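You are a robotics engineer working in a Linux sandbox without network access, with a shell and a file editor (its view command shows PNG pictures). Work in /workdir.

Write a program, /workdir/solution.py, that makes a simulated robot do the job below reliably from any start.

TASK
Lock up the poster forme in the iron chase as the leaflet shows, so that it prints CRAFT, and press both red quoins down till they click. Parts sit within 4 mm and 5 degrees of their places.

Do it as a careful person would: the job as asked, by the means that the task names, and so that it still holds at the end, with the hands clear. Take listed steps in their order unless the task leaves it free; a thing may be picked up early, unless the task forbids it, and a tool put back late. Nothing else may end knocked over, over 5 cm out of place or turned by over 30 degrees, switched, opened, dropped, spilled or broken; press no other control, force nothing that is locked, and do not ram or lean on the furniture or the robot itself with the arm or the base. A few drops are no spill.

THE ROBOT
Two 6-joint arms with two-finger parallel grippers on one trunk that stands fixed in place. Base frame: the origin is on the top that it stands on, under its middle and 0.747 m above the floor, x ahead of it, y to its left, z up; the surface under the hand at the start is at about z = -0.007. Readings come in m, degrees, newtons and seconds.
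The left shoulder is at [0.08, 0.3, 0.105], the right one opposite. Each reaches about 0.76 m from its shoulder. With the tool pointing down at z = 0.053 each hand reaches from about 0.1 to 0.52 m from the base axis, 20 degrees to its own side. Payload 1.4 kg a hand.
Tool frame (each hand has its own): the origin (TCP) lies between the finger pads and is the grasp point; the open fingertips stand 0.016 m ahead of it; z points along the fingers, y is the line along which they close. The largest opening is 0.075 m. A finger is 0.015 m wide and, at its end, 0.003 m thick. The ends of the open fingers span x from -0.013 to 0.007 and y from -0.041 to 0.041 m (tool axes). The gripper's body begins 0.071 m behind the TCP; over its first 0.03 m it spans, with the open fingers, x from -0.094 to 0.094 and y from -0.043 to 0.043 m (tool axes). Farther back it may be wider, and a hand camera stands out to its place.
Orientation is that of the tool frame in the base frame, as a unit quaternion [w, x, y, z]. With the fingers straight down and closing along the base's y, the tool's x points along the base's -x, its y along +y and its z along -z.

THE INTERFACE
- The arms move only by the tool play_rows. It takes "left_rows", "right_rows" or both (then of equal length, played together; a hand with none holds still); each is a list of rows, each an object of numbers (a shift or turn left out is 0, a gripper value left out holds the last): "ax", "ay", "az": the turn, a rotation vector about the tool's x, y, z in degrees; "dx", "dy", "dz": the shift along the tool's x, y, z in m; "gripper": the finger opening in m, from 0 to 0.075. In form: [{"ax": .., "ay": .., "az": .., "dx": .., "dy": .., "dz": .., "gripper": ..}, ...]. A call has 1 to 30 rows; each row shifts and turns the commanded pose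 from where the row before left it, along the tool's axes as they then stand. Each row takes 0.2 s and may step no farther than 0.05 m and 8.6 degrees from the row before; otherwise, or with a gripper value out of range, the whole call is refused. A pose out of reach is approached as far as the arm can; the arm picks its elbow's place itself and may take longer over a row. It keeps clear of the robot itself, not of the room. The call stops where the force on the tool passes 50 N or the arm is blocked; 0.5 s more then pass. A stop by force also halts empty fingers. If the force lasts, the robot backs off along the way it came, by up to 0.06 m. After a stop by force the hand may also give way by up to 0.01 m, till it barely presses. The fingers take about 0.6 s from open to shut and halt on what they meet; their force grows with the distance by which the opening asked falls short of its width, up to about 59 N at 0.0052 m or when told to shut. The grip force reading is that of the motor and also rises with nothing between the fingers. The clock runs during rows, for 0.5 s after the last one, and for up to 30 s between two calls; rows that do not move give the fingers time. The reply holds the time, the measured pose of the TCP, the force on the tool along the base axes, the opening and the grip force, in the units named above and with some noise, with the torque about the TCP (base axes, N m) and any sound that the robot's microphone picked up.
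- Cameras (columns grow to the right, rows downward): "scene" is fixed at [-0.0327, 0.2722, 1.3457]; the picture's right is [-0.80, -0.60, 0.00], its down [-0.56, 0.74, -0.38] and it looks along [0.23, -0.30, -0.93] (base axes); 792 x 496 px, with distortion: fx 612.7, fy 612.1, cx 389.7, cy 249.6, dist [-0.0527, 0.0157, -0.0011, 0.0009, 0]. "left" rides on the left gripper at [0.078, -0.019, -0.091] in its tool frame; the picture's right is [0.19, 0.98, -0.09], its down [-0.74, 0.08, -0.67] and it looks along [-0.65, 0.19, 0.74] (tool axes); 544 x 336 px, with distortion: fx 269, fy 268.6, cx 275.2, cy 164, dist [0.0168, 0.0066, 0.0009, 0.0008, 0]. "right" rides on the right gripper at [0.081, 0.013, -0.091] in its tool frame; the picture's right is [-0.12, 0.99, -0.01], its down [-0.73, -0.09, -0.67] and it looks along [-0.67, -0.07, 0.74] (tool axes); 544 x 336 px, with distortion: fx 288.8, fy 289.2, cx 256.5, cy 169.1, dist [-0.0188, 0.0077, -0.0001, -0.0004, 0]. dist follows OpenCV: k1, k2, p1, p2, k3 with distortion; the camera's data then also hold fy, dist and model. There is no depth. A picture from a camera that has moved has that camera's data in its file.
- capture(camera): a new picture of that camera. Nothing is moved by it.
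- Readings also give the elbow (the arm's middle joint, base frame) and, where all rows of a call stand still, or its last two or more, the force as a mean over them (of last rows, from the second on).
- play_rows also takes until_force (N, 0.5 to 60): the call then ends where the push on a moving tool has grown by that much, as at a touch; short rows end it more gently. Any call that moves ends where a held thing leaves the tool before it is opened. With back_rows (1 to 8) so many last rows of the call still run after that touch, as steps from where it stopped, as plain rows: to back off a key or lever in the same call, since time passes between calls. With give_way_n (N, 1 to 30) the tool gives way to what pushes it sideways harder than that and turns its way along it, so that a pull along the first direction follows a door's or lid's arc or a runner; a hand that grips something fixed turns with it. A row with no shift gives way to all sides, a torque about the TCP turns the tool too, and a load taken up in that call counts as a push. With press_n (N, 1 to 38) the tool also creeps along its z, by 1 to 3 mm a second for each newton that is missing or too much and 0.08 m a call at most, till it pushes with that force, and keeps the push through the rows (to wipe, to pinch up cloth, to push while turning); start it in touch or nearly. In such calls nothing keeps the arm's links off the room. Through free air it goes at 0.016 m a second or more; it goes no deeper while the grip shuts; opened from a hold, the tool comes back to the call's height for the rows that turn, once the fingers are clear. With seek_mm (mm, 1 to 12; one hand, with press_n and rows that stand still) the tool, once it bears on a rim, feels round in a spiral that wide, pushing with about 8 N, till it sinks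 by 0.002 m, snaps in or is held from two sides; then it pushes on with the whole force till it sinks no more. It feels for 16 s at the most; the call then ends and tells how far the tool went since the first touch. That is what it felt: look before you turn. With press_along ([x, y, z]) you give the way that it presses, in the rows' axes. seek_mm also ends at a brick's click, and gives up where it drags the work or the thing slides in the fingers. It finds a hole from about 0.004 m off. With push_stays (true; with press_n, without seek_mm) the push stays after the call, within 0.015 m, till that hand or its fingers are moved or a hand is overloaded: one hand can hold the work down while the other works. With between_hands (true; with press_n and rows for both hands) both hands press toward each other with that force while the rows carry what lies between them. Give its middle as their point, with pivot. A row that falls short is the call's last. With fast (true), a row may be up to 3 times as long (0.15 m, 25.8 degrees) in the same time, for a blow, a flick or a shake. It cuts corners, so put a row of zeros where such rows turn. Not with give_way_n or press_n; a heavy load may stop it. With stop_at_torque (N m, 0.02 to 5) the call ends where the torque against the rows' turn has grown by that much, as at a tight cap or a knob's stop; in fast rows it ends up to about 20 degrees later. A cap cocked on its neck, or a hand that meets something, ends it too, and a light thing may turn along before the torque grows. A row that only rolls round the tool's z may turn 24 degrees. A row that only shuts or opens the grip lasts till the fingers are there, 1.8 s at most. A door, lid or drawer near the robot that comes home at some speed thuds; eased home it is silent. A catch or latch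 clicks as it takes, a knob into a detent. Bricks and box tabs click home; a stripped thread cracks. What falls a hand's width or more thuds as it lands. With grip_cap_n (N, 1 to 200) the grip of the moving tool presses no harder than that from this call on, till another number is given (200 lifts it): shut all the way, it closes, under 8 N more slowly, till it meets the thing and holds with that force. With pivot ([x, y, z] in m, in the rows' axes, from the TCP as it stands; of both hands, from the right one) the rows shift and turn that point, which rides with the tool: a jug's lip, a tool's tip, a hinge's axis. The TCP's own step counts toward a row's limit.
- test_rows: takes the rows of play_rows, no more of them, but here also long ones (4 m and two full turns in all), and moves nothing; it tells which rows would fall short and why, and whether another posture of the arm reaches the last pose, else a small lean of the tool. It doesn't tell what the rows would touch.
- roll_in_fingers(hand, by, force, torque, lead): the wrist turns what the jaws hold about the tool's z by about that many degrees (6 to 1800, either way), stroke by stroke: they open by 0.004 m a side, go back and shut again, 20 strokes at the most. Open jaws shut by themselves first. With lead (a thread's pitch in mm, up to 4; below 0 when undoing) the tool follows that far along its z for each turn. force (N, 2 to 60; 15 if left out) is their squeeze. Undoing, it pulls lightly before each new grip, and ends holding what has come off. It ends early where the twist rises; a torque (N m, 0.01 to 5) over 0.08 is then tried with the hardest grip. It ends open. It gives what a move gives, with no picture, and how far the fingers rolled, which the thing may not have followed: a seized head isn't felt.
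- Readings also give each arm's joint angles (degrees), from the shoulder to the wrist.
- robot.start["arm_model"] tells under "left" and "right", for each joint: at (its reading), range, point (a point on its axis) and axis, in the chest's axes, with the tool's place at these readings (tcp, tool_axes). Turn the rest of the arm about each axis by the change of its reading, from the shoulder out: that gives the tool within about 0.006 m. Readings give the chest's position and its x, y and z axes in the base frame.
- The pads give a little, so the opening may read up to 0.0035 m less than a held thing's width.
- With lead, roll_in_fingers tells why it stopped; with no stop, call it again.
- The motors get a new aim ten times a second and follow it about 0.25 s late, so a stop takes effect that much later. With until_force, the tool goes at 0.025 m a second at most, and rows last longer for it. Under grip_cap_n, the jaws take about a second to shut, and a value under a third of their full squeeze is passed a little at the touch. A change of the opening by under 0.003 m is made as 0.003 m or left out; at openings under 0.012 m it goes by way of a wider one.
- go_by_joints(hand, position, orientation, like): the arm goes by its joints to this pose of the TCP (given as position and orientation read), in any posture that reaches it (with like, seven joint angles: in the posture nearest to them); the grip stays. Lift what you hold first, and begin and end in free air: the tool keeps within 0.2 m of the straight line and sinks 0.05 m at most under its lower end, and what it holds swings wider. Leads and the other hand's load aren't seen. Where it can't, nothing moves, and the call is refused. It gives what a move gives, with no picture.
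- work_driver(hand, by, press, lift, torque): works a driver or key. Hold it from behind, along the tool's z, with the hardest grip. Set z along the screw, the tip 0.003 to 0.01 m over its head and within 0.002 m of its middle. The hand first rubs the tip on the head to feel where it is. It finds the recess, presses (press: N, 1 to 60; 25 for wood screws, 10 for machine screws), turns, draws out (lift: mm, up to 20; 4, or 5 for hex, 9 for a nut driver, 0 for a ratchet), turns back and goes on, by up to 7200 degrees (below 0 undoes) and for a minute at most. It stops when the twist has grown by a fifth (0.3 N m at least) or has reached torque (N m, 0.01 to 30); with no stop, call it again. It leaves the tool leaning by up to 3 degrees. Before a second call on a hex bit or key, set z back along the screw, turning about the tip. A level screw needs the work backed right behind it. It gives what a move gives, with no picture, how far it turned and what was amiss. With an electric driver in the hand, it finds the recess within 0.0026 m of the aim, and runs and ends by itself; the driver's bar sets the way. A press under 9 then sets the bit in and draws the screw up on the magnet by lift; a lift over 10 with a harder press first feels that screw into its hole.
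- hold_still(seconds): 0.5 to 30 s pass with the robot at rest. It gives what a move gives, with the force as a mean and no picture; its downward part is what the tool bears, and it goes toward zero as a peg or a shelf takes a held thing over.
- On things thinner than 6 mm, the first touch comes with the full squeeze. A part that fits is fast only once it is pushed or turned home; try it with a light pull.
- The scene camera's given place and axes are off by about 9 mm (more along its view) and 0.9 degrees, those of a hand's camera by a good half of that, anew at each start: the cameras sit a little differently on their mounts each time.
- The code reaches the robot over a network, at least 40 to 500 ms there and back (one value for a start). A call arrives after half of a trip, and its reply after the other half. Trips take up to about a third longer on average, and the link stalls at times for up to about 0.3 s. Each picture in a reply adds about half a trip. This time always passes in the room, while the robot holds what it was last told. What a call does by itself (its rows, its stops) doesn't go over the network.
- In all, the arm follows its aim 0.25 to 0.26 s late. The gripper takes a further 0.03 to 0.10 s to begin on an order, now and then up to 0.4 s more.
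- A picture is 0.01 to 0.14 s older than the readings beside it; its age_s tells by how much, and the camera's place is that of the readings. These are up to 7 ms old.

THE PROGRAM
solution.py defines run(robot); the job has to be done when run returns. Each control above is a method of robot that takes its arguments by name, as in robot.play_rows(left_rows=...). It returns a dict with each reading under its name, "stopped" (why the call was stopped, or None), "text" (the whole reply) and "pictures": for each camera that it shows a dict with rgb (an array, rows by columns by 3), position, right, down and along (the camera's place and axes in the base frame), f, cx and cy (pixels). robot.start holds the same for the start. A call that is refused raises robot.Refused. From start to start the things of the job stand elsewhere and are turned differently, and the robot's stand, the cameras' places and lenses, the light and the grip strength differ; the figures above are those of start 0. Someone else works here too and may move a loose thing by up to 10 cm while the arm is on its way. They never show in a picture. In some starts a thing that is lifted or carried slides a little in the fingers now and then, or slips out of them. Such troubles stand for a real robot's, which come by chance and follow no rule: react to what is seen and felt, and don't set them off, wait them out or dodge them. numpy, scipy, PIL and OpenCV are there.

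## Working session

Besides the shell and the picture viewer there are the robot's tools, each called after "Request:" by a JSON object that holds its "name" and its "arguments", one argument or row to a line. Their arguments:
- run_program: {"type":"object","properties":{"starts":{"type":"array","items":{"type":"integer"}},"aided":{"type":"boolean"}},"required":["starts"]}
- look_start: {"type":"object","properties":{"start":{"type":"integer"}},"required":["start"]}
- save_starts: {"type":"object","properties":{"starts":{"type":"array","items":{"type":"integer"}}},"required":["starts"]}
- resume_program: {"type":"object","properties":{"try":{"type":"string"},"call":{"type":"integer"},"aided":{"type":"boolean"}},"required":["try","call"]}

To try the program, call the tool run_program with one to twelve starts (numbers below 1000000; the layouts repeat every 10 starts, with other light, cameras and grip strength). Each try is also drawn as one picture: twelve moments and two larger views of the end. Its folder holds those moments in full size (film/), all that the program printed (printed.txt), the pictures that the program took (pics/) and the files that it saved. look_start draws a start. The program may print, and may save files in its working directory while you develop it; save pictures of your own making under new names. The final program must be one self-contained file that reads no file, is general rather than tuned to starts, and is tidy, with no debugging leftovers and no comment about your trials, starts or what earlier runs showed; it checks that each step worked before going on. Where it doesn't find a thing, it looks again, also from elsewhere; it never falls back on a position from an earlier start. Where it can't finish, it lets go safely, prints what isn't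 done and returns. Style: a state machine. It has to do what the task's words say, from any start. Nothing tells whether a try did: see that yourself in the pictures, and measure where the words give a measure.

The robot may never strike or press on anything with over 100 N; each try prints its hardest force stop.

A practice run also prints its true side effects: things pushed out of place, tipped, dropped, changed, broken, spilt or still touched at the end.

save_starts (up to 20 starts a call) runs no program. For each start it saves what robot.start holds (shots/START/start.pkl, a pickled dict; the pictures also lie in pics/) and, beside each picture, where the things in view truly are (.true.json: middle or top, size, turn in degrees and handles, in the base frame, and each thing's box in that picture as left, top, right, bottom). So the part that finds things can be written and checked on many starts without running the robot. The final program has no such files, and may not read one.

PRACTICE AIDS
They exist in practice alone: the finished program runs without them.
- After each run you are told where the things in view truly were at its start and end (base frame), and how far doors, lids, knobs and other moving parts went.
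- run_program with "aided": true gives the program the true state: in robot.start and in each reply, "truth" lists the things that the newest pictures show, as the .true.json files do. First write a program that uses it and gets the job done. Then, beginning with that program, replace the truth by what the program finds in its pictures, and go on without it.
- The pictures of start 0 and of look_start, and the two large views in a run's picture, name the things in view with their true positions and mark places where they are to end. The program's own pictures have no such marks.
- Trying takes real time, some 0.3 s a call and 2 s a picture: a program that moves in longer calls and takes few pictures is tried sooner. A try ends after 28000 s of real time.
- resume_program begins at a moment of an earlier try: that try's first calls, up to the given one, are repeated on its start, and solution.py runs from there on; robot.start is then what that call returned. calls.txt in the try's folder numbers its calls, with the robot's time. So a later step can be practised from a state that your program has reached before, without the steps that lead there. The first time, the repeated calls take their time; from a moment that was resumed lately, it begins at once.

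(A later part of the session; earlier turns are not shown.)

```bash
cd /workdir && cat src/c_*.py
```

```text
# -------------------------------------------------------------------- vision

Item = namedtuple('Item', 'shape pose scale')
Match = namedtuple('Match', 'pose scale information gradient support count misfit residue weakest')
NEAREST = 0.02
CONTRAST = np.array([[.33, .34, .33], [.8, -.8, 0], [.35, .35, -.7]], 'f4')


def sample(image, uv):
    flat = np.ascontiguousarray(uv, 'f4').reshape(len(uv), -1, 2)
    values = cv2.remap(image, flat, None, cv2.INTER_LINEAR, borderMode=cv2.BORDER_REPLICATE)
    return values.reshape(uv.shape[:-1] + image.shape[2:])


def blur(image, sigma):
    return cv2.GaussianBlur(image, (0, 0), sigma)


def disc(radius):
    return cv2.getStructuringElement(cv2.MORPH_ELLIPSE, (2 * radius + 1, 2 * radius + 1))


def grow(mask, radius):
    return cv2.dilate(mask.astype('u1'), disc(radius)) > 0


def shrink(mask, radius):
    return cv2.erode(mask.astype('u1'), disc(radius)) > 0


def in_front(loop):
    """The part of a polygon that lies before the camera."""
    if loop[:, 2].min() > NEAREST:
        return loop
    points = []
    for a, b in pairs(loop):
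        points += [a] * bool(a[2] > NEAREST)
        if (a[2] > NEAREST) != (b[2] > NEAREST):
            points.append(a + (b - a) * (NEAREST - a[2]) / (b[2] - a[2]))
    return np.reshape(points, (-1, 3))


class Picture:
    """An undistorted picture. All poses given to it are in its camera's frame."""

    def __init__(self, data, gains=(1, 1, 1)):
        self.height, self.width = data['rgb'].shape[:2]
        self.whole = np.zeros(2, int), np.array([self.width, self.height])
        self.f, self.centre = data['f'], np.array([data['cx'], data['cy']])
        ideal = np.array([[self.f, 0, data['cx']], [0, self.f, data['cy']], [0, 0, 1]])
        lens = ideal.copy()
        lens[1, 1] = data.get('fy', self.f)
        maps = cv2.initUndistortRectifyMap(lens, np.array(data.get('dist', [0] * 5), float), None, ideal,
                                           (self.width, self.height), cv2.CV_32FC1)
        self.rgb = cv2.remap(data['rgb'], *maps, cv2.INTER_CUBIC, borderMode=cv2.BORDER_REPLICATE).astype('f4')
        self.valid = np.pad(((maps[0] > 5) & (maps[0] < self.width - 6) & (maps[1] > 5)
                             & (maps[1] < self.height - 6))[6:-6, 6:-6], 6)
        self.tones = self.rgb @ CONTRAST.T
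        self.clear = self.valid
        self.balance(gains)

    def balance(self, gains):
        """Works out the cues (wood or yellow, red, lightness) under this white balance."""
        smooth = blur(self.rgb, 0.7)
        burnt = np.clip((smooth.max(2, keepdims=True) - 235) / 15, 0, 1)
        smooth = smooth * np.float32(gains)
        self.level = np.median(smooth[:self.height // 2])
        r, g, b = np.log(smooth + 0.06 * self.level).transpose(2, 0, 1)
        light = (r + g + b) / 3 - np.log(self.level)
        self.hues = np.dstack([r - g, g - b, light])
        plain = np.float32((np.abs(light) < 0.45) & (r - b < 0.1))
        sums = blur(np.dstack([plain * (r - b), plain * light, plain])[::8, ::8], 5)
        usual = cv2.resize(sums[..., :2] / (sums[..., 2:] + 0.02), (self.width, self.height))
        light = light - usual[..., 1]
        red = np.clip((r - g - 0.45 * np.maximum(g - b, 0) - 0.18) / 0.15, 0, 1)
        warm = np.clip((r - b - usual[..., 0] + 0.3 * np.minimum(light, 0) - 0.09 - 0.1 * burnt[..., 0]) / 0.15, 0, 1)
        self.tinted = np.maximum(warm, red)
        self.cues = np.dstack([warm * (1 - cv2.dilate(red, disc(2))), red, np.clip(0.7 * light, -0.9, 0.4)])

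    def project(self, points):
        return points[..., :2] / np.maximum(points[..., 2:], 0.005) * self.f + self.centre

    def rays(self, uv):
        return np.concatenate([(uv - self.centre) / self.f, np.ones(np.shape(uv)[:-1] + (1,))], -1)

    def lookup(self, mask, points):
        x, y = np.moveaxis(np.rint(self.project(points)).astype(int), -1, 0)
        return mask[y.clip(0, self.height - 1), x.clip(0, self.width - 1)] & (points[..., 2] > NEAREST)

    def window(self, item, margin):
        points = apply(item.pose, item.shape.corners * item.scale)
        if points[:, 2].min() < NEAREST:
            points = apply(item.pose, item.shape.points * item.scale)
            points = points[points[:, 2] >= min(NEAREST, points[:, 2].max())]
        uv = self.project(points)
        low = np.clip(uv.min(0) - margin, 0, (self.width - 2, self.height - 2)).astype(int)
        return low, np.clip(uv.max(0) + margin, low + 2, (self.width, self.height)).astype(int)

    def flow(self, pose, points, normals):
        """How far the edge points move along their picture normals per step of the pose."""
        P = apply(pose, points)
        pull = np.c_[normals, -(normals * P[:, :2]).sum(1) / P[:, 2]] * (self.f / P[:, 2:]) @ pose[:3, :3]
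        return np.c_[np.cross(points, pull), pull]


class Sketch:
    """What a window of a picture would show of the items; the first item is the subject."""

    def __init__(self, picture, items, window=None, fine=3):
        self.picture, self.subject, self.fine = picture, items[0], fine
        self.low, high = window or picture.window(items[0], 12)
        self.size = high - self.low
        self.crop = np.s_[self.low[1]:high[1], self.low[0]:high[0]]
        self.labels = np.zeros(self.size[::-1] * fine, 'i2')
        self.nearness = np.zeros(self.labels.shape, 'f4')
        materials = [TABLE]
        for item in items:
            a, b = picture.window(item, 1)
            if (a < high).all() and (b > self.low).all():
                for face, tint in zip(item.shape.faces, item.shape.tint):
                    self.draw(face, item, len(materials) + tint)
            materials += item.shape.materials
        self.materials = np.array(materials)
        self.coarse = np.ascontiguousarray(self.labels[fine // 2::fine, fine // 2::fine])
        self.own = (self.coarse > 0) & (self.coarse <= len(items[0].shape.materials))

    def to_grid(self, uv):
        return (uv - self.low + 0.5) * self.fine - 0.5

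    def draw(self, face, item, label):
        normal = item.pose[:3, :3] @ face.normal
        distance = face.normal @ face.loops[0][0] * item.scale + normal @ item.pose[:3, 3]
        if distance > -1e-4:
            return
        loops = [in_front(apply(item.pose, loop * item.scale)) for loop in face.loops]
        loops = [self.to_grid(self.picture.project(loop)) for loop in loops if len(loop)]
        if not loops:
            return
        x0, y0 = corner = np.maximum(loops[0].min(0), 0).astype(int)
        x1, y1 = np.minimum(loops[0].max(0) + 2, self.size * self.fine).astype(int)
        if x0 >= x1 or y0 >= y1:
            return
        inside = np.zeros((y1 - y0, x1 - x0), 'u1')
        cv2.fillPoly(inside, [np.rint((loop - corner) * 16).astype('i4') for loop in loops], 1, shift=4)
        cx, cy = self.to_grid(self.picture.centre)
        a, b = normal[:2] / (distance * self.picture.f * self.fine)
        near = (np.float32(a * (np.arange(x0, x1) - cx) + normal[2] / distance)
                + np.float32(b * (np.arange(y0, y1) - cy))[:, None])
        front = inside.view(bool) & (near > self.nearness[y0:y1, x0:x1])
        np.copyto(self.nearness[y0:y1, x0:x1], near, where=front)
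        np.copyto(self.labels[y0:y1, x0:x1], label, where=front)

    def paint(self, colours, sigma, shading=1):
        fine = np.take(colours, self.labels, axis=0) * shading
        return blur(cv2.resize(fine, tuple(self.size), interpolation=cv2.INTER_AREA), sigma)

    def imitation(self):
        """The sketch in the tones and the shadows that each label has in the real picture."""
        tones, near = self.picture.tones[self.crop], grow(self.own, 7) & self.picture.clear[self.crop]
        pure = (cv2.dilate(self.coarse, disc(1)) == cv2.erode(self.coarse, disc(1))) & near
        colours = np.tile(np.median(tones[::4, ::4], axis=(0, 1)), (len(self.materials), 1))
        present = np.unique(self.coarse[near])
        for label in present:
            area = (self.coarse == label) & near
            colours[label] = np.median(tones[area & pure if (area & pure).sum() > 5 else area], axis=0)
        ratio = np.log((tones[..., 0].clip(0) + 3) / (colours[self.coarse, 0].clip(0) + 3))

        def local_mean(area, sigma, default):
            cells = cv2.resize(np.dstack([ratio * area, area]), tuple(self.size // 3 + 1), interpolation=cv2.INTER_AREA)
            total, weight = np.moveaxis(blur(cells, sigma), -1, 0)
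            return (total + 0.02 * default) / (weight + 0.02)

        shading = np.tile(local_mean(pure, 4, 0), (len(colours), 1, 1))
        for label in present:
            shading[label] = local_mean(pure & (self.coarse == label), 3, shading[label])
        own = self.subject.shape.materials
        if INK in own:
            wood = colours[1 + self.subject.shape.tint[1]]
            colours[1 + own.index(INK)] = np.minimum(colours[1 + own.index(INK)], wood * (0.8, 0.8, 0.6))
        rows, columns = (np.arange(n) // (3 * self.fine) for n in self.labels.shape)
        return self.paint(colours, 0.8, np.exp(shading)[self.labels, rows[:, None], columns, None])

    def edges(self):
        """The subject's visible edge points, with their places and normals in the picture."""
        shape, pose, scale = self.subject
        P = apply(pose, shape.points * scale)
        uv = self.picture.project(P)
        along = self.picture.project(P + shape.tangents @ pose[:3, :3].T * MM) - uv
        behind = sample(cv2.erode(self.nearness, np.ones((3, 3))), np.rint(self.to_grid(uv)))
        seen = self.picture.lookup(self.picture.clear, P) & (behind * (P[:, 2] - 0.8 * MM) < 1)
        seen &= np.linalg.norm(along, axis=1) * P[:, 2] > 0.3 * MM * self.picture.f
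        index = np.flatnonzero(seen)
        index = index[np.unique((uv[index] // 2.5) @ (1, 1000), return_index=True)[1]]
        index = np.sort(index)[::1 + len(index) // 500]
        return shape.points[index] * scale, uv[index], unit(along[index])[:, ::-1] * (1, -1)


def search(picture, item, others, spread):
    """The pose within the covariance `spread` whose edges best meet those of the cues."""
    sketch = Sketch(picture, [item] + others, fine=1)
    points, uv, normals = sketch.edges()
    if len(points) < 8:
        return item.pose
    model = sketch.paint(CUES[sketch.materials], 1.0)
    jump = sample(model, uv - sketch.low + 2 * normals) - sample(model, uv - sketch.low - 2 * normals)
    keep = np.flatnonzero(np.linalg.norm(jump, axis=1) > 0.2)
    if len(keep) < 8:
        return item.pose
    keep = keep[::1 + len(keep) // 110]
    points, normals, jump = points[keep], normals[keep], jump[keep]
    values, vectors = np.linalg.eigh(spread)
    root = vectors * np.sqrt(np.maximum(values, 0))
    reach = np.sqrt(((picture.flow(item.pose, points, normals) @ root) ** 2).sum(1).mean())
    random, best, width = np.random.default_rng(0), np.zeros((1, 6)), 1.3
    while reach * width > 1.2:
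        count = 2500 if reach * width > 8 else 500
        trials = np.vstack([best, best[random.integers(len(best), size=count)] + random.normal(0, width, (count, 6))])
        steps = trials @ root.T
        moved = points @ Rotation.from_rotvec(steps[:, :3]).as_matrix().transpose(0, 2, 1) + steps[:, None, 3:]
        uv = picture.project(apply(item.pose, moved))
        gap = np.clip(reach * width / 3, 2, 5)
        cues = blur(picture.cues, gap / 2.5)
        met = ((sample(cues, uv + gap * normals) - sample(cues, uv - gap * normals)) * jump).sum(2) / (jump ** 2).sum(1)
        score = np.clip(met, -0.3, 0.8) @ unit(np.linalg.norm(jump, axis=1)) / np.sqrt(len(jump))
        best = trials[np.argsort(0.003 * (trials ** 2).sum(1) - score)[:12]]
        width /= 2.5
    return item.pose @ motion(root @ best[0])


def refine(picture, item, others, spread, rounds=((5, 3), (2, 2))):
    """Fits the pose by sliding the sketch's edge profiles over the picture. None if out of sight."""
    pose, stiffness = item.pose, np.linalg.inv(spread + 1e-12 * np.eye(6))
    taps = np.arange(-2.5, 2.6, 0.5)
    for ranges in rounds:
        sketch = Sketch(picture, [item._replace(pose=pose)] + others)
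        points, uv, normals = sketch.edges()
        if len(points) < 10:
            return None
        painted = sketch.imitation()
        model = sample(painted, (uv - sketch.low)[:, None] + normals[:, None] * taps[:, None])
        model -= model.mean(1, keepdims=True)
        power = np.sqrt((model ** 2).sum((1, 2)))
        keep = np.linalg.norm(np.diff(model[:, 3:8], axis=1), axis=2).sum(1) > 0.06 * picture.level
        if keep.sum() < 10:
            return None
        points, normals, model, power = points[keep], normals[keep], model[keep], power[keep]
        trust = np.minimum((power + np.sqrt((model[..., 1:] ** 2).sum((1, 2)))) / (0.5 * picture.level), 1)
        rows = np.arange(len(points))
        for reach in ranges:
            uv = picture.project(apply(pose, points))
            line = uv[:, None] + normals[:, None] * np.arange(-reach - 3, reach + 3.1, 0.5)[:, None]
            real = sum(sample(picture.tones, line + (normals[:, ::-1] * (a, -a))[:, None]) for a in (-.7, .7)) / 2
            real = np.lib.stride_tricks.sliding_window_view(real, len(taps), axis=1)
            real = real - real.mean(3, keepdims=True)
            norm = np.sqrt((real ** 2).sum((2, 3)) + (0.3 * power[:, None]) ** 2) * power[:, None]
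            likeness = np.einsum('nsct,ntc->ns', real, model) / norm
            peak = likeness[:, 1:-1].argmax(1) + 1
            a, b, c = (likeness[rows, peak + k] for k in (-1, 0, 1))
            slide = (peak + np.clip(0.5 * (a - c) / (a - 2 * b + c - 1e-6), -1, 1)) / 2 - reach - 0.5
            found, aim = trust * ((b > 0.6) & (b >= a) & (b >= c)), uv + normals * slide[:, None]
            for _ in range(4):
                error = ((picture.project(apply(pose, points)) - aim) * normals).sum(1)
                flow = picture.flow(pose, points, normals)
                weight = found / (1 + (3.5 * error / reach) ** 2) * min(1, 30 / trust.sum()) / 0.5 ** 2
                information, gradient = flow.T @ (flow * weight[:, None]), flow.T @ (error * weight)
                step = -np.linalg.solve(information + stiffness, gradient + stiffness @ step_of(inv(item.pose) @ pose))
                pose, gradient = pose @ motion(step), gradient + information @ step
    area = grow(sketch.own, 3) & picture.clear[sketch.crop]
    if not area.any():
        return None
    tinted, seen = CUES[sketch.materials, :2].sum(1)[sketch.coarse], picture.tinted[sketch.crop]
    least = tinted - 0.5 * np.isin(sketch.materials, list(SHADED.values()))[sketch.coarse]
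    misfit = np.abs(seen - np.clip(seen, cv2.erode(least, disc(1)), cv2.dilate(tinted, disc(2))))[area].mean()
    tones = picture.tones[sketch.crop]
    residue = np.sqrt(((tones - painted)[area] ** 2).mean() / (tones[area].var(0).mean() + 1))
    size = picture.f / apply(pose, points)[:, 2]
    met, facing = found * (np.abs(error) < np.maximum(1, 0.7 * MM * size)), (flow[:, 3:5] / size[:, None]) ** 2
    support = min(met.sum() / trust.sum(), 0.2 + ((met @ facing + 1) / (trust @ facing + 1)).min())
    sides = np.c_[facing * (points[:, :2] > 0), facing * (points[:, :2] < 0)]
    weakest = ((met @ sides + 1) / (trust @ sides + 1)).min()
    return Match(pose, item.scale, information, gradient, support, len(points), misfit, residue, weakest)


def locate(picture, item, others, spread):
    return refine(picture, item._replace(pose=search(picture, item, others, spread)), others, spread)


def rank(picture, candidates, margin, scenery=()):
    """Slides each candidate over the scenery: (how much more it explains, the share of it met, pose) for each."""
    low, high = picture.window(candidates[0], 40)
    around = np.s_[low[1]:high[1], low[0]:high[0]]
    ground = np.median(np.append(picture.cues[around][picture.clear[around], 2], np.float32(0)))
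    dark = np.clip((ground - picture.cues[..., 2] - 0.05) / 0.25, 0, 1) * (1 - picture.cues[..., :2].sum(2))
    signs = np.dstack([picture.cues[..., :2], 0.6 * dark])
    expected = np.c_[CUES[:, :2], 0.6 * (CUES.sum(1) < 0), CUES.any(1)].astype('f4')

    def painted(items, window, fine):
        sketch = Sketch(picture, items, window, fine)
        return np.dsplit(sketch.paint(expected[sketch.materials], 0.8), [3])

    known = painted(scenery, picture.whole, 1)[0] if scenery else 0 * signs
    signs = np.dstack([signs, np.ones_like(dark), (known * (2 * signs - known)).sum(2)]) * picture.clear[..., None]
    signs = np.pad(signs, ((margin, margin), (margin, margin), (0, 0)))
    results = []
    for item in candidates:
        low, high = picture.window(item, 2)
        model, cover = painted([item], (low, high), 2 if (high - low).max() < 70 else 1)
        energy = (model ** 2).sum(2)
        region, pattern = signs[low[1]:high[1] + 2 * margin, low[0]:high[0] + 2 * margin], np.dstack([2 * model, -energy, -cover])
        _, gain, _, at = cv2.minMaxLoc(sum(cv2.matchTemplate(region[..., layers].copy(), pattern[..., layers].copy(), cv2.TM_CCORR)
                                           for layers in (np.s_[:3], np.s_[3:])))
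        slide = (np.array(at) - margin) * item.pose[2, 3] / picture.f
        results.append((gain, gain / (energy.sum() + 1), shift(*slide) @ item.pose))
    return results
```

```bash
cd /workdir && sed -n 1,270p src/d_*.py
```

```text
# --------------------------------------------------------------- world model

class Body:
    """A frame with an uncertain pose on its parent: the table (None), a hand or another body."""

    def __init__(self, kind, slot):
        self.kind, self.slot, self.shape = kind, slot, SHAPES.get(kind)
        self.parent, self.pose = None, np.eye(4)


View = namedtuple('View', 'hand joints sway opening picture')
JOINT_ERRORS = np.array([[.06] * 6, [.002, .002, .002, .01, .01, .01], [.003] * 6, [.003] * 6, [.002] * 6])


def looseness(body, place, turn):
    """The covariance of a body that slides and turns on what carries it: a top, or the finger pads."""
    normal = body.pose[1 if body.parent in SIDE else 2, :3]
    spread = np.zeros((6, 6))
    spread[:3, :3] = turn ** 2 * np.outer(normal, normal)
    spread[3:, 3:] = place ** 2 * (np.eye(3) - np.outer(normal, normal))
    return spread


class World:
    """A Kalman filter over the arms' errors, the scale of the job and the poses of its things.

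    A joint's true angle is its reading plus an offset, a sag under load, play toward the
    load, play against the last motion, and a drift that fades as the arm moves on.
    """

    def __init__(self, start):
        self.scale, self.P = 1.0, np.array([[0.04 ** 2]])
        self.frames, self.things, self.gains = [], [], {hand: np.ones(3) for hand in SIDE}
        self.errors, self.error_slot, self.base, self.mount, self.given_mount, self.posture = {}, {}, {}, {}, {}, {}
        for hand in SIDE:
            self.errors[hand], self.error_slot[hand] = np.zeros(JOINT_ERRORS.shape), self.extend(JOINT_ERRORS.size)
            self.given_mount[hand] = inv(tool_reading(start, hand)) @ camera_reading(start['pictures'][hand])
            self.base[hand] = self.add('base', None, shift(*SHOULDER[hand]))
            self.mount[hand] = self.add('mount', hand, self.given_mount[hand])
            self.forget(self.mount[hand].slot, [.007, .007, .007, .004, .004, .008])
            self.posture[hand] = joint_reading(start, hand)
        self.loosen()

    def extend(self, count):
        self.P = np.pad(self.P, (0, count))
        return slice(len(self.P) - count, len(self.P))

    def forget(self, slot, sigmas):
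        self.P[slot] = self.P[:, slot] = 0
        self.P[slot, slot] = np.diag(np.square(sigmas))

    def add(self, kind, parent, pose):
        body = Body(kind, self.extend(6))
        self.frames.append(body)
        if body.shape:
            self.things.append(body)
        self.put(body, parent, pose, 0.05, 0.2)
        return body

    def put(self, body, parent, pose, place, turn):
        body.parent, body.pose = parent, pose
        self.forget(body.slot, np.repeat([.01, 0.7 * MM] if parent in SIDE else [.002, 0.2 * MM], 3))
        self.doubt(body, place, turn)

    def doubt(self, body, place, turn):
        self.P[body.slot, body.slot] += looseness(body, place, turn)

    def loosen(self):
        """Keeps the estimates but drops their certainty, so that the pictures can be weighed afresh."""
        self.forget(slice(0, 1), [0.04])
        for hand in SIDE:
            self.forget(self.error_slot[hand], JOINT_ERRORS.ravel())
            self.forget(self.base[hand].slot, [.02, .02, .001, .015, .015, .015])
        for body in self.on(None):
            self.put(body, None, flat(body.pose), 0.03, 0.1)

    def pin(self, body):
        """Ties the table's frame to where the body lies now, so that the map does not drift."""
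        lever = self.P[:, body.slot][:, 2:5]
        self.P -= lever @ np.linalg.solve(lever[body.slot][2:5] + 1e-8 * np.eye(3), lever.T)

    def all(self, kind):
        return [body for body in self.things if body.kind == kind]

    def on(self, parent):
        return [body for body in self.things if body.parent == parent]

    def lying(self):
        return [body for body in self.things if body.parent not in SIDE]

    def joint_causes(self, hand, q, sway):
        torque = gravity_torque(hand, q)
        return np.stack(np.broadcast_arrays(1, torque, np.tanh(torque / 0.05), sway, 1), -2)

    def joint_error(self, hand, q, sway):
        return (self.errors[hand] * self.joint_causes(hand, q, sway)).sum(-2)

    def stand(self, hand):
        return self.base[hand].pose @ shift(*-SHOULDER[hand])

    def tool(self, hand, q, sway):
        return self.stand(hand) @ forward(hand, q + self.joint_error(hand, q, sway))

    def linearised(self, body, view):
        """The pose of a body (or of the view's hand) over the table, and its derivative by the state."""
        J = np.zeros((6, len(self.P)))
        if body is None:
            return np.eye(4), J
        if body == view.hand:
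            causes = self.joint_causes(body, view.joints, view.sway)
            L = self.stand(body) @ links(body, view.joints + (self.errors[body] * causes).sum(0))
            axes = joint_axes(body, L)
            twists = np.c_[axes, np.cross(L[:6, :3, 3], axes)].T
            J[:, self.error_slot[body]] = np.hstack([twists * cause for cause in causes])
            J[:, self.base[body].slot] = adjoint(self.base[body].pose)
            return L[-1], J
        T, J = self.linearised(body.parent, view)
        J[:, body.slot] += adjoint(T @ body.pose)
        return T @ body.pose, J

    def camera(self, view):
        return self.tool(view.hand, view.joints, view.sway) @ self.mount[view.hand].pose

    def place_of(self, body):
        return body.pose if body.parent is None else body.parent.pose @ body.pose

    def expect(self, view, body):
        """The body (or the hand) as the view should show it, and the derivative of that pose."""
        (camera, by_camera), (pose, by_pose) = (self.linearised(b, view) for b in (self.mount[view.hand], body))
        relative, J = inv(camera) @ pose, adjoint(inv(pose)) @ (by_pose - by_camera)
        if body == view.hand:
            return Item(gripper(round(view.opening / MM, 1)), relative, 1), J
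        J[3:, 0] = -relative[:3, :3].T @ relative[:3, 3] / self.scale
        return Item(body.shape, relative, self.scale), J

    def scenery(self, view, but=None):
        camera, held = inv(self.camera(view)), inv(self.mount[view.hand].pose)
        items = [Item(b.shape, held @ b.pose if b.parent == view.hand else camera @ self.place_of(b), self.scale)
                 for b in self.things if b is not but and b.parent != OTHER[view.hand]]
        return [item for item in items if apply(item.pose, item.shape.corners)[:, 2].max() > NEAREST]

    def attend(self, view):
        """Makes this the view in hand: the drift fades, and the fingers are masked."""
        keep = 0.97 * np.exp(-np.abs(view.joints - self.posture[view.hand]).max() / (25 * DEG))
        self.posture[view.hand] = view.joints
        drift = slice(self.error_slot[view.hand].stop - 6, self.error_slot[view.hand].stop)
        self.errors[view.hand][-1] *= keep
        self.P[drift] *= keep
        self.P[:, drift] *= keep
        self.P[drift, drift] += np.diag(JOINT_ERRORS[-1] ** 2) * (1 - keep ** 2)
        view.picture.clear = view.picture.valid & ~grow(covered(view.picture, [self.expect(view, view.hand)[0]]), 5)

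    def fuse(self, view, body, match, limit=np.inf):
        """Takes a match in, unless it surprises by more than the limit."""
        item, J = self.expect(view, body)
        lever = self.P @ J.T
        spread = J @ lever
        blend = np.linalg.inv(np.eye(6) + match.information @ spread)
        expected = frame(item.pose[:3, :3], item.pose[:3, 3] * match.scale / item.scale)
        pull = -blend @ (match.information @ step_of(inv(match.pose) @ expected) + match.gradient)
        if pull @ spread @ pull > limit:
            return False
        change = lever @ pull
        self.P -= lever @ blend @ match.information @ lever.T
        self.P = (self.P + self.P.T) / 2
        self.scale += change[0]
        for hand in SIDE:
            self.errors[hand] += change[self.error_slot[hand]].reshape(-1, 6)
        for other in self.frames:
            other.pose = other.pose @ motion(change[other.slot])
        return True

    def in_sight(self, view, body):
        item = self.expect(view, body)[0]
        return view.picture.lookup(view.picture.clear, apply(item.pose, item.shape.points[::5] * item.scale)).mean()

    def measure(self, view, body, slack=0.0):
        """Looks for the body where it is expected, or up to about `slack` from there: the match or None."""
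        if self.in_sight(view, body) < 0.2:
            return None
        for loose in sorted({0.0, slack / 2}):
            item, J = self.expect(view, body)
            turn = min(2 * loose / body.shape.size.max(), 0.15)
            spread = 2 * J @ self.P @ J.T + looseness(body, 0.5 * MM + loose, 0.005 + turn)
            match = locate(view.picture, item, self.scenery(view, body), spread)
            if convincing(match):
                self.doubt(body, loose, turn)
                if self.fuse(view, body, match, 30):
                    return match
        return None

    def fit_hand(self, views):
        """Finds where the camera sits on the hand, and its white balance, from the grey fingers."""
        greys = []
        for view in views:
            view.picture.clear = view.picture.valid
            item, J = self.expect(view, view.hand)
            match = locate(view.picture, item, [], J @ self.P @ J.T + np.diag([0] * 3 + [MM ** 2] * 3))
            if match and match.support > 0.5:
                self.fuse(view, view.hand, match)
            greys.append(view.picture.rgb[shrink(covered(view.picture, [item]), 10)].mean(0))
        grey = np.mean(greys, 0)
        self.gains[views[0].hand] = grey.mean() / grey


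def flat(pose, z=0.0):
    """The pose laid flat at that height."""
    return frame(rz(yaw_of(pose)), (*pose[:2, 3], z))


def covered(picture, items):
    if not items:
        return np.zeros_like(picture.valid)
    return Sketch(picture, items, picture.whole, 1).labels > 0


def convincing(match, support=0.65):
    return match is not None and match.count > 20 and match.support > support and match.misfit < 0.4 * match.support ** 2


def merit(match):
    return match.support - 2 * match.residue if match else -np.inf


# ------------------------------------------------------------ finding things

Blob = namedtuple('Blob', 'uv spot length width whole')


def on_plane(camera, picture, uv, z):
    rays = picture.rays(uv) @ camera[:3, :3].T
    return camera[:3, 3] + rays * (z - camera[2, 3]) / np.minimum(rays[..., 2:], -1e-3)


def blobs(camera, picture, mask):
    """The patches of a mask that could be parts lying within reach."""
    found, inner = [], shrink(picture.clear, 2)
    for contour in cv2.findContours(mask.astype('u1'), cv2.RETR_EXTERNAL, cv2.CHAIN_APPROX_NONE)[0]:
        uv = contour[:, 0]
        middle, sides, _ = cv2.minAreaRect(on_plane(camera, picture, uv, 0.015)[:, :2].astype('f4'))
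        spot = np.array([*middle, 0.015])
        near = min(np.linalg.norm(spot[:2] - shoulder[:2]) for shoulder in SHOULDER.values()) < 0.63
        steep = np.linalg.norm(spot - camera[:3, 3]) < 1.9 * camera[2, 3]
        if near and steep and spot[0] > -0.08 and 0.025 < max(sides) < 0.3 and 0.008 < min(sides) < 0.13:
            found.append(Blob(picture.project(apply(inv(camera), spot)), spot, max(sides), min(sides),
                              inner[uv[:, 1], uv[:, 0]].all()))
    return found


def free_spread(pose, tilt, turn, across, along):
    """A covariance that is wider along the line of sight."""
    sight = unit(pose[:3, :3].T @ pose[:3, 3])
    spread = np.diag(np.square([tilt, tilt, turn, across, across, across]))
    spread[3:, 3:] += np.outer(sight, sight) * along ** 2
    return spread


def find_chase(world, views):
    """Finds the chase by the red mark on its rim, or near where it was: (view, match) or None."""
    guesses, mark = [], shift(*np.multiply(MARKS[0][1], -MM * world.scale))
    for view in views:
        camera, picture = world.camera(view), view.picture
        picture.clear = picture.clear & ~grow(covered(picture, [world.expect(view, b)[0] for b in world.on(view.hand)]), 8)
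        seeds = [([frame(rz(a * DEG), blob.spot) @ mark for a in range(0, 360, 8)], 8)
                 for blob in blobs(camera, picture, (picture.cues[..., 1] > 0.5) & picture.clear)
                 if blob.length < 0.07 and blob.width < 0.025]
        seeds += [([known.pose @ frame(rz(a * DEG)) for a in range(-30, 31, 6)], int(0.1 * picture.f / camera[2, 3]))
                  for known in world.all('chase') if world.in_sight(view, known) > 0.6]
```

```bash
cd /workdir && sed -n 270,500p src/d_*.py
```

```text
                  for known in world.all('chase') if world.in_sight(view, known) > 0.6]
        for poses, margin in seeds:
            results = rank(picture, [Item(SHAPES['chase'], inv(camera) @ pose, world.scale) for pose in poses], margin)
            _, share, pose = max(results, key=lambda result: result[0])
            guesses.append((share, view, Item(SHAPES['chase'], pose, world.scale)))
    matches = []
    for _, view, item in sorted(guesses, key=lambda guess: -guess[0])[:8]:
        inside = [Item(b.shape, item.pose @ b.pose, world.scale) for b in world.things if isinstance(b.parent, Body)]
        spread = free_spread(item.pose, .05, .05, .004, .02)
        match = locate(view.picture, item, inside, spread)
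        match = match and refine(view.picture, item._replace(pose=match.pose), inside, spread)
        if convincing(match, 0.78) and match.count > 100:
            matches.append((view, match))
    return max(matches, key=lambda m: m[1].support ** 4 * m[1].count, default=None)


def follow_chase(world, views):
    """Puts the chase where the views show it: the view that shows it best, or None."""
    view, match = find_chase(world, views) or (None, None)
    if match:
        world.attend(view)
        pose = flat(world.camera(view) @ match.pose)
        chase = next(iter(world.all('chase')), None) or world.add('chase', None, pose)
        if not world.fuse(view, chase, match, 30):
            world.put(chase, None, pose, 0.05, 0.2)
            world.fuse(view, chase, match)
    return view


def turns_of(kind):
    return np.radians(range(0, 180 if kind in PLAIN else 360, 15 if SHAPES[kind].size.max() < 0.06 else 4))


def identify(world, view, blob):
    """The part that explains a blob best: (kind, match) or None."""
    camera, picture = world.camera(view), view.picture
    hue = sample(blur(picture.cues, 6), blob.uv[None])[0]
    kinds = [kind for kind, shape in SHAPES.items() if kind != 'chase' and ('quoin' in kind) == (hue[1] > hue[0])
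             and shape.size.max() < 1.15 * blob.length + 0.015]
    margin = int((0.012 + blob.width / 4) * picture.f / np.linalg.norm(blob.spot - camera[:3, 3]))
    guesses = []
    for kind in kinds:
        turned = [Item(SHAPES[kind], inv(camera) @ frame(rz(a), (*blob.spot[:2], 0)), world.scale) for a in turns_of(kind)]
        results = rank(picture, turned, margin, world.scenery(view))
        first = int(np.argmax([result[0] for result in results]))
        for k in {first, first if kind in PLAIN else (first + len(turned) // 2) % len(turned)}:
            guesses.append((*results[k], kind))
    guesses.sort(key=lambda guess: -guess[0])
    matches = []
    for gain, share, pose, kind in guesses[:5]:
        if share > 0.15 and gain > 0.5 * guesses[0][0]:
            item, spread = Item(SHAPES[kind], pose, world.scale), free_spread(pose, .02, .08, .002, 0.04 * pose[2, 3])
            match = locate(picture, item, world.scenery(view), spread)
            match = match and refine(picture, item._replace(pose=match.pose), world.scenery(view), spread, ((3, 2),))
            if convincing(match, 0.85) and match.residue < 0.52 and match.weakest > 0.55:
                shown = picture.lookup(picture.clear, apply(match.pose, item.shape.points * item.scale)).mean()
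                matches += [(kind, match)] * bool(shown > (0.95 if kind in PLAIN else 0.8))
    return max(matches, key=lambda m: merit(m[1]), default=None)


def unexplained(world, view):
    """The wooden or red patches of a view that no known thing accounts for."""
    picture, camera = view.picture, world.camera(view)
    warm = (picture.cues[..., :2].sum(2) > 0.4) & picture.clear & ~grow(covered(picture, world.scenery(view)), 4)
    radius = int(0.006 * picture.f / camera[2, 3]) + 1
    return blobs(camera, picture, shrink(grow(warm, radius), radius))


def discover(world, views):
    """Adds the parts that the views show and the world lacks, each from the view that shows it best."""
    def remoteness(entry):
        sight = world.camera(entry[0])[:3, 3] - entry[1].spot
        return sight @ sight / sight[2] * (1 if entry[1].whole else 1.6)

    def vacant(spot):
        return all(gap_to(world, body, spot) > 0.008 for body in world.on(None))

    for view, blob in sorted(((v, b) for v in views for b in unexplained(world, v)), key=remoteness):
        if not vacant(blob.spot):
            continue
        world.attend(view)
        kind, match = identify(world, view, blob) or (None, None)
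        if match:
            camera = world.camera(view)
            pose = camera @ match.pose
            pose[:3, 3] = on_plane(camera, view.picture, view.picture.project(match.pose[:3, 3]), 0)
            if vacant(pose[:3, 3]):
                body = world.add(kind, None, flat(pose))
                if kind not in SPARE_LETTERS and not world.fuse(view, body, match, 40):
                    world.things.remove(body)


def reads_true(world, view, body):
    """Whether a type block is what it is taken for, and not another letter or the other way round."""
    item, others = world.expect(view, body)[0], world.scenery(view, body)
    spread = free_spread(item.pose, .01, .03, .001, .005)
    kinds = LETTERS if body.kind in LETTERS else [body.kind]
    merits = {(kind, turn): merit(refine(view.picture, Item(SHAPES[kind], item.pose @ frame(rz(turn)), item.scale), others, spread))
              for kind in kinds for turn in (0, np.pi)}
    return merits[body.kind, 0] > max(merits.values()) - 0.03


def at_rest(world, shape, pose):
    """The pose in which a part would lie there, upright on the known things under it."""
    sole = np.array(list(itertools.product(np.linspace(-1, 1, 15), np.linspace(-1, 1, 7), [0])))
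    sole, heights = sole * (shape.size * world.scale / 2 - 1.5 * MM), np.zeros(len(sole))
    for body in world.lying():
        local = apply(inv(flat(world.place_of(body))) @ flat(pose), sole)[:, :2] / world.scale
        for low, high in body.shape.boxes:
            over = ((local > low[:2]) & (local < high[:2])).all(1)
            heights = np.maximum(heights, over * (world.place_of(body)[2, 3] + high[2] * world.scale))
    a, b, c = linprog([0, 0, 1], -np.c_[sole[:, :2], np.ones(len(sole))], -heights, bounds=(-0.6, 0.6)).x
    return flat(pose, c) @ motion([np.arctan(b), -np.arctan(a), 0, 0, 0, 0])


def find_fallen(world, view, kind, spot):
    """Looks for a part round the spot, in the chase or on other things, and adds it if it is there."""
    camera, picture, scenery, shape = world.camera(view), view.picture, world.scenery(view), SHAPES[kind]
    turned = [Item(shape, inv(camera) @ frame(rz(a), (*spot[:2], 0.01)), world.scale) for a in turns_of(kind)]
    guesses, matches = rank(picture, turned, int(0.07 * picture.f / camera[2, 3]), scenery), []
    for _, _, pose in sorted(guesses, key=lambda guess: -guess[0])[:8]:
        rest = at_rest(world, shape, camera @ pose)
        top = shift(z=shape.size[2] * world.scale)
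        rest[:3, 3] += on_plane(camera, picture, picture.project((pose @ top)[:3, 3]), (rest @ top)[2, 3]) - (rest @ top)[:3, 3]
        item = Item(shape, inv(camera) @ rest, world.scale)
        spread = free_spread(item.pose, .12, .1, .003, .006)
        match = locate(picture, item, scenery, spread)
        matches.append(match and refine(picture, item._replace(pose=match.pose), scenery, spread))
    match = max(matches, key=merit)
    if convincing(match, 0.78) and match.residue < 0.5:
        pose, chase = camera @ match.pose, world.all('chase')[0]
        rest = at_rest(world, shape, pose)
        body = world.add(kind, None, pose)
        world.forget(body.slot, [.1, .1, .1, .005, .005, .005])
        if tilt_of(rest) < DEG and abs(rest[2, 3] - FLOOR) < 1.5 * MM:
            world.put(body, chase, flat(inv(chase.pose) @ pose, FLOOR * world.scale), 0.005, 0.1)
        world.fuse(view, body, match)


def gap_to(world, body, points):
    """How far points lie from a body's outline, seen from above."""
    local = apply(inv(flat(world.place_of(body))), points)[..., :2]
    return np.linalg.norm(np.maximum(np.abs(local) - body.shape.size[:2] * world.scale / 2, 0), axis=-1)


def map_table(world, views):
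    """Calibrates both arms on the things in the views, and finds those things."""
    world.things = [body for body in world.things if body.parent or body.kind == 'chase']
    order = {}
    for view in views:
        world.attend(view)
    for hand in ('left', 'right', 'left'):
        own = [view for view in views if view.hand == hand]
        first = hand not in order and follow_chase(world, own)
        if first:
            order[hand] = sorted(own, key=lambda view: np.abs(view.joints - first.joints).sum())
    if len(order) < 2:
        return False
    views = list(itertools.chain(*order.values()))
    recount(world, views)
    discover(world, views)
    sightings = recount(world, views)
    world.loosen()
    for view, matches in zip(views, sightings):
        world.attend(view)
        for body in world.things:
            if matches.get(body):
                world.fuse(view, body, matches[body], 30)
    world.pin(world.all('chase')[0])
    return True


def recount(world, views):
    """Measures every thing in every view, and strikes those that the views don't bear out."""
    votes, sightings = {body: 0 for body in world.things if body.kind not in SPARE_LETTERS}, []
    for view in views:
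        world.attend(view)
        sightings.append({body: world.measure(view, body) for body in votes
                          if world.in_sight(view, body) > (0.2 if body.kind == 'chase' else 0.7)})
        for body, match in sightings[-1].items():
            votes[body] += (1 if match else -0.7) / np.linalg.norm(world.camera(view)[:3, 3] - body.pose[:3, 3]) ** 3
    world.things = [body for body in world.things if votes.get(body, 1) > 0 or body.kind == 'chase']
    return sightings


# ----------------------------------------------------------------- obstacles

CELL = 0.005
GRID = np.stack(np.meshgrid(np.arange(-0.25, 0.85, CELL), np.arange(-0.95, 0.95, CELL), [0.0], indexing='ij'), -1)[:, :, 0]
TALLEST = 0.3


def cell_of(points):
    index = np.rint((points[..., :2] - GRID[0, 0, :2]) / CELL).astype(int)
    return index[..., 0].clip(0, GRID.shape[0] - 1), index[..., 1].clip(0, GRID.shape[1] - 1)


def bare_table(world, view):
    """The pixels that show the table top itself: large, smooth and of its hue."""
    picture = view.picture
    pixels = np.dstack(np.meshgrid(np.arange(picture.width), np.arange(picture.height)))
    x, y, _ = np.moveaxis(on_plane(world.camera(view), picture, pixels, 0), -1, 0)
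    hues = blur(picture.hues, 1.2)
    slope = np.hypot(*np.gradient(hues[..., 2]))
    smooth = picture.clear & (slope < 0.012 + 1.5 * np.median(slope)) & ~covered(picture, world.scenery(view))
    sure = smooth & (x > 0.12) & (x < 0.45) & (np.abs(y) < 0.68)
    if sure.sum() < 2000:
        return np.zeros_like(sure)
    tint = blur(hues, 1.5) - np.median(hues[sure], 0)
    alike = smooth & (np.hypot(tint[..., 0], tint[..., 1]) < 0.04) & (np.abs(tint[..., 2] + 0.1) < 0.45)
    _, labels, stats, _ = cv2.connectedComponentsWithStats(shrink(alike, 2).astype('u1'))
    large = stats[:, cv2.CC_STAT_AREA] > 6000
    good = large | (np.bincount(labels[sure], minlength=len(large)) > 0.3 * stats[:, cv2.CC_STAT_AREA])
    return grow(good[labels] & (labels > 0), 5)


def carve(world, views):
    """How high unknown things may stand on each cell, given the sight lines that reach the table."""
    heights = np.full(GRID.shape[:2], TALLEST)
    for view in views:
        world.attend(view)
        known = covered(view.picture, world.scenery(view))
        free = (bare_table(world, view) | grow(known, 7)) & view.picture.clear
        for z in np.arange(0, TALLEST, 0.015):
            open_cells = heights > z
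            passed = view.picture.lookup(free, apply(inv(world.camera(view)), GRID[open_cells] + (0, 0, z)))
            heights[open_cells] = np.where(passed, z, heights[open_cells])
    return ndimage.grey_opening(heights, size=3)
```

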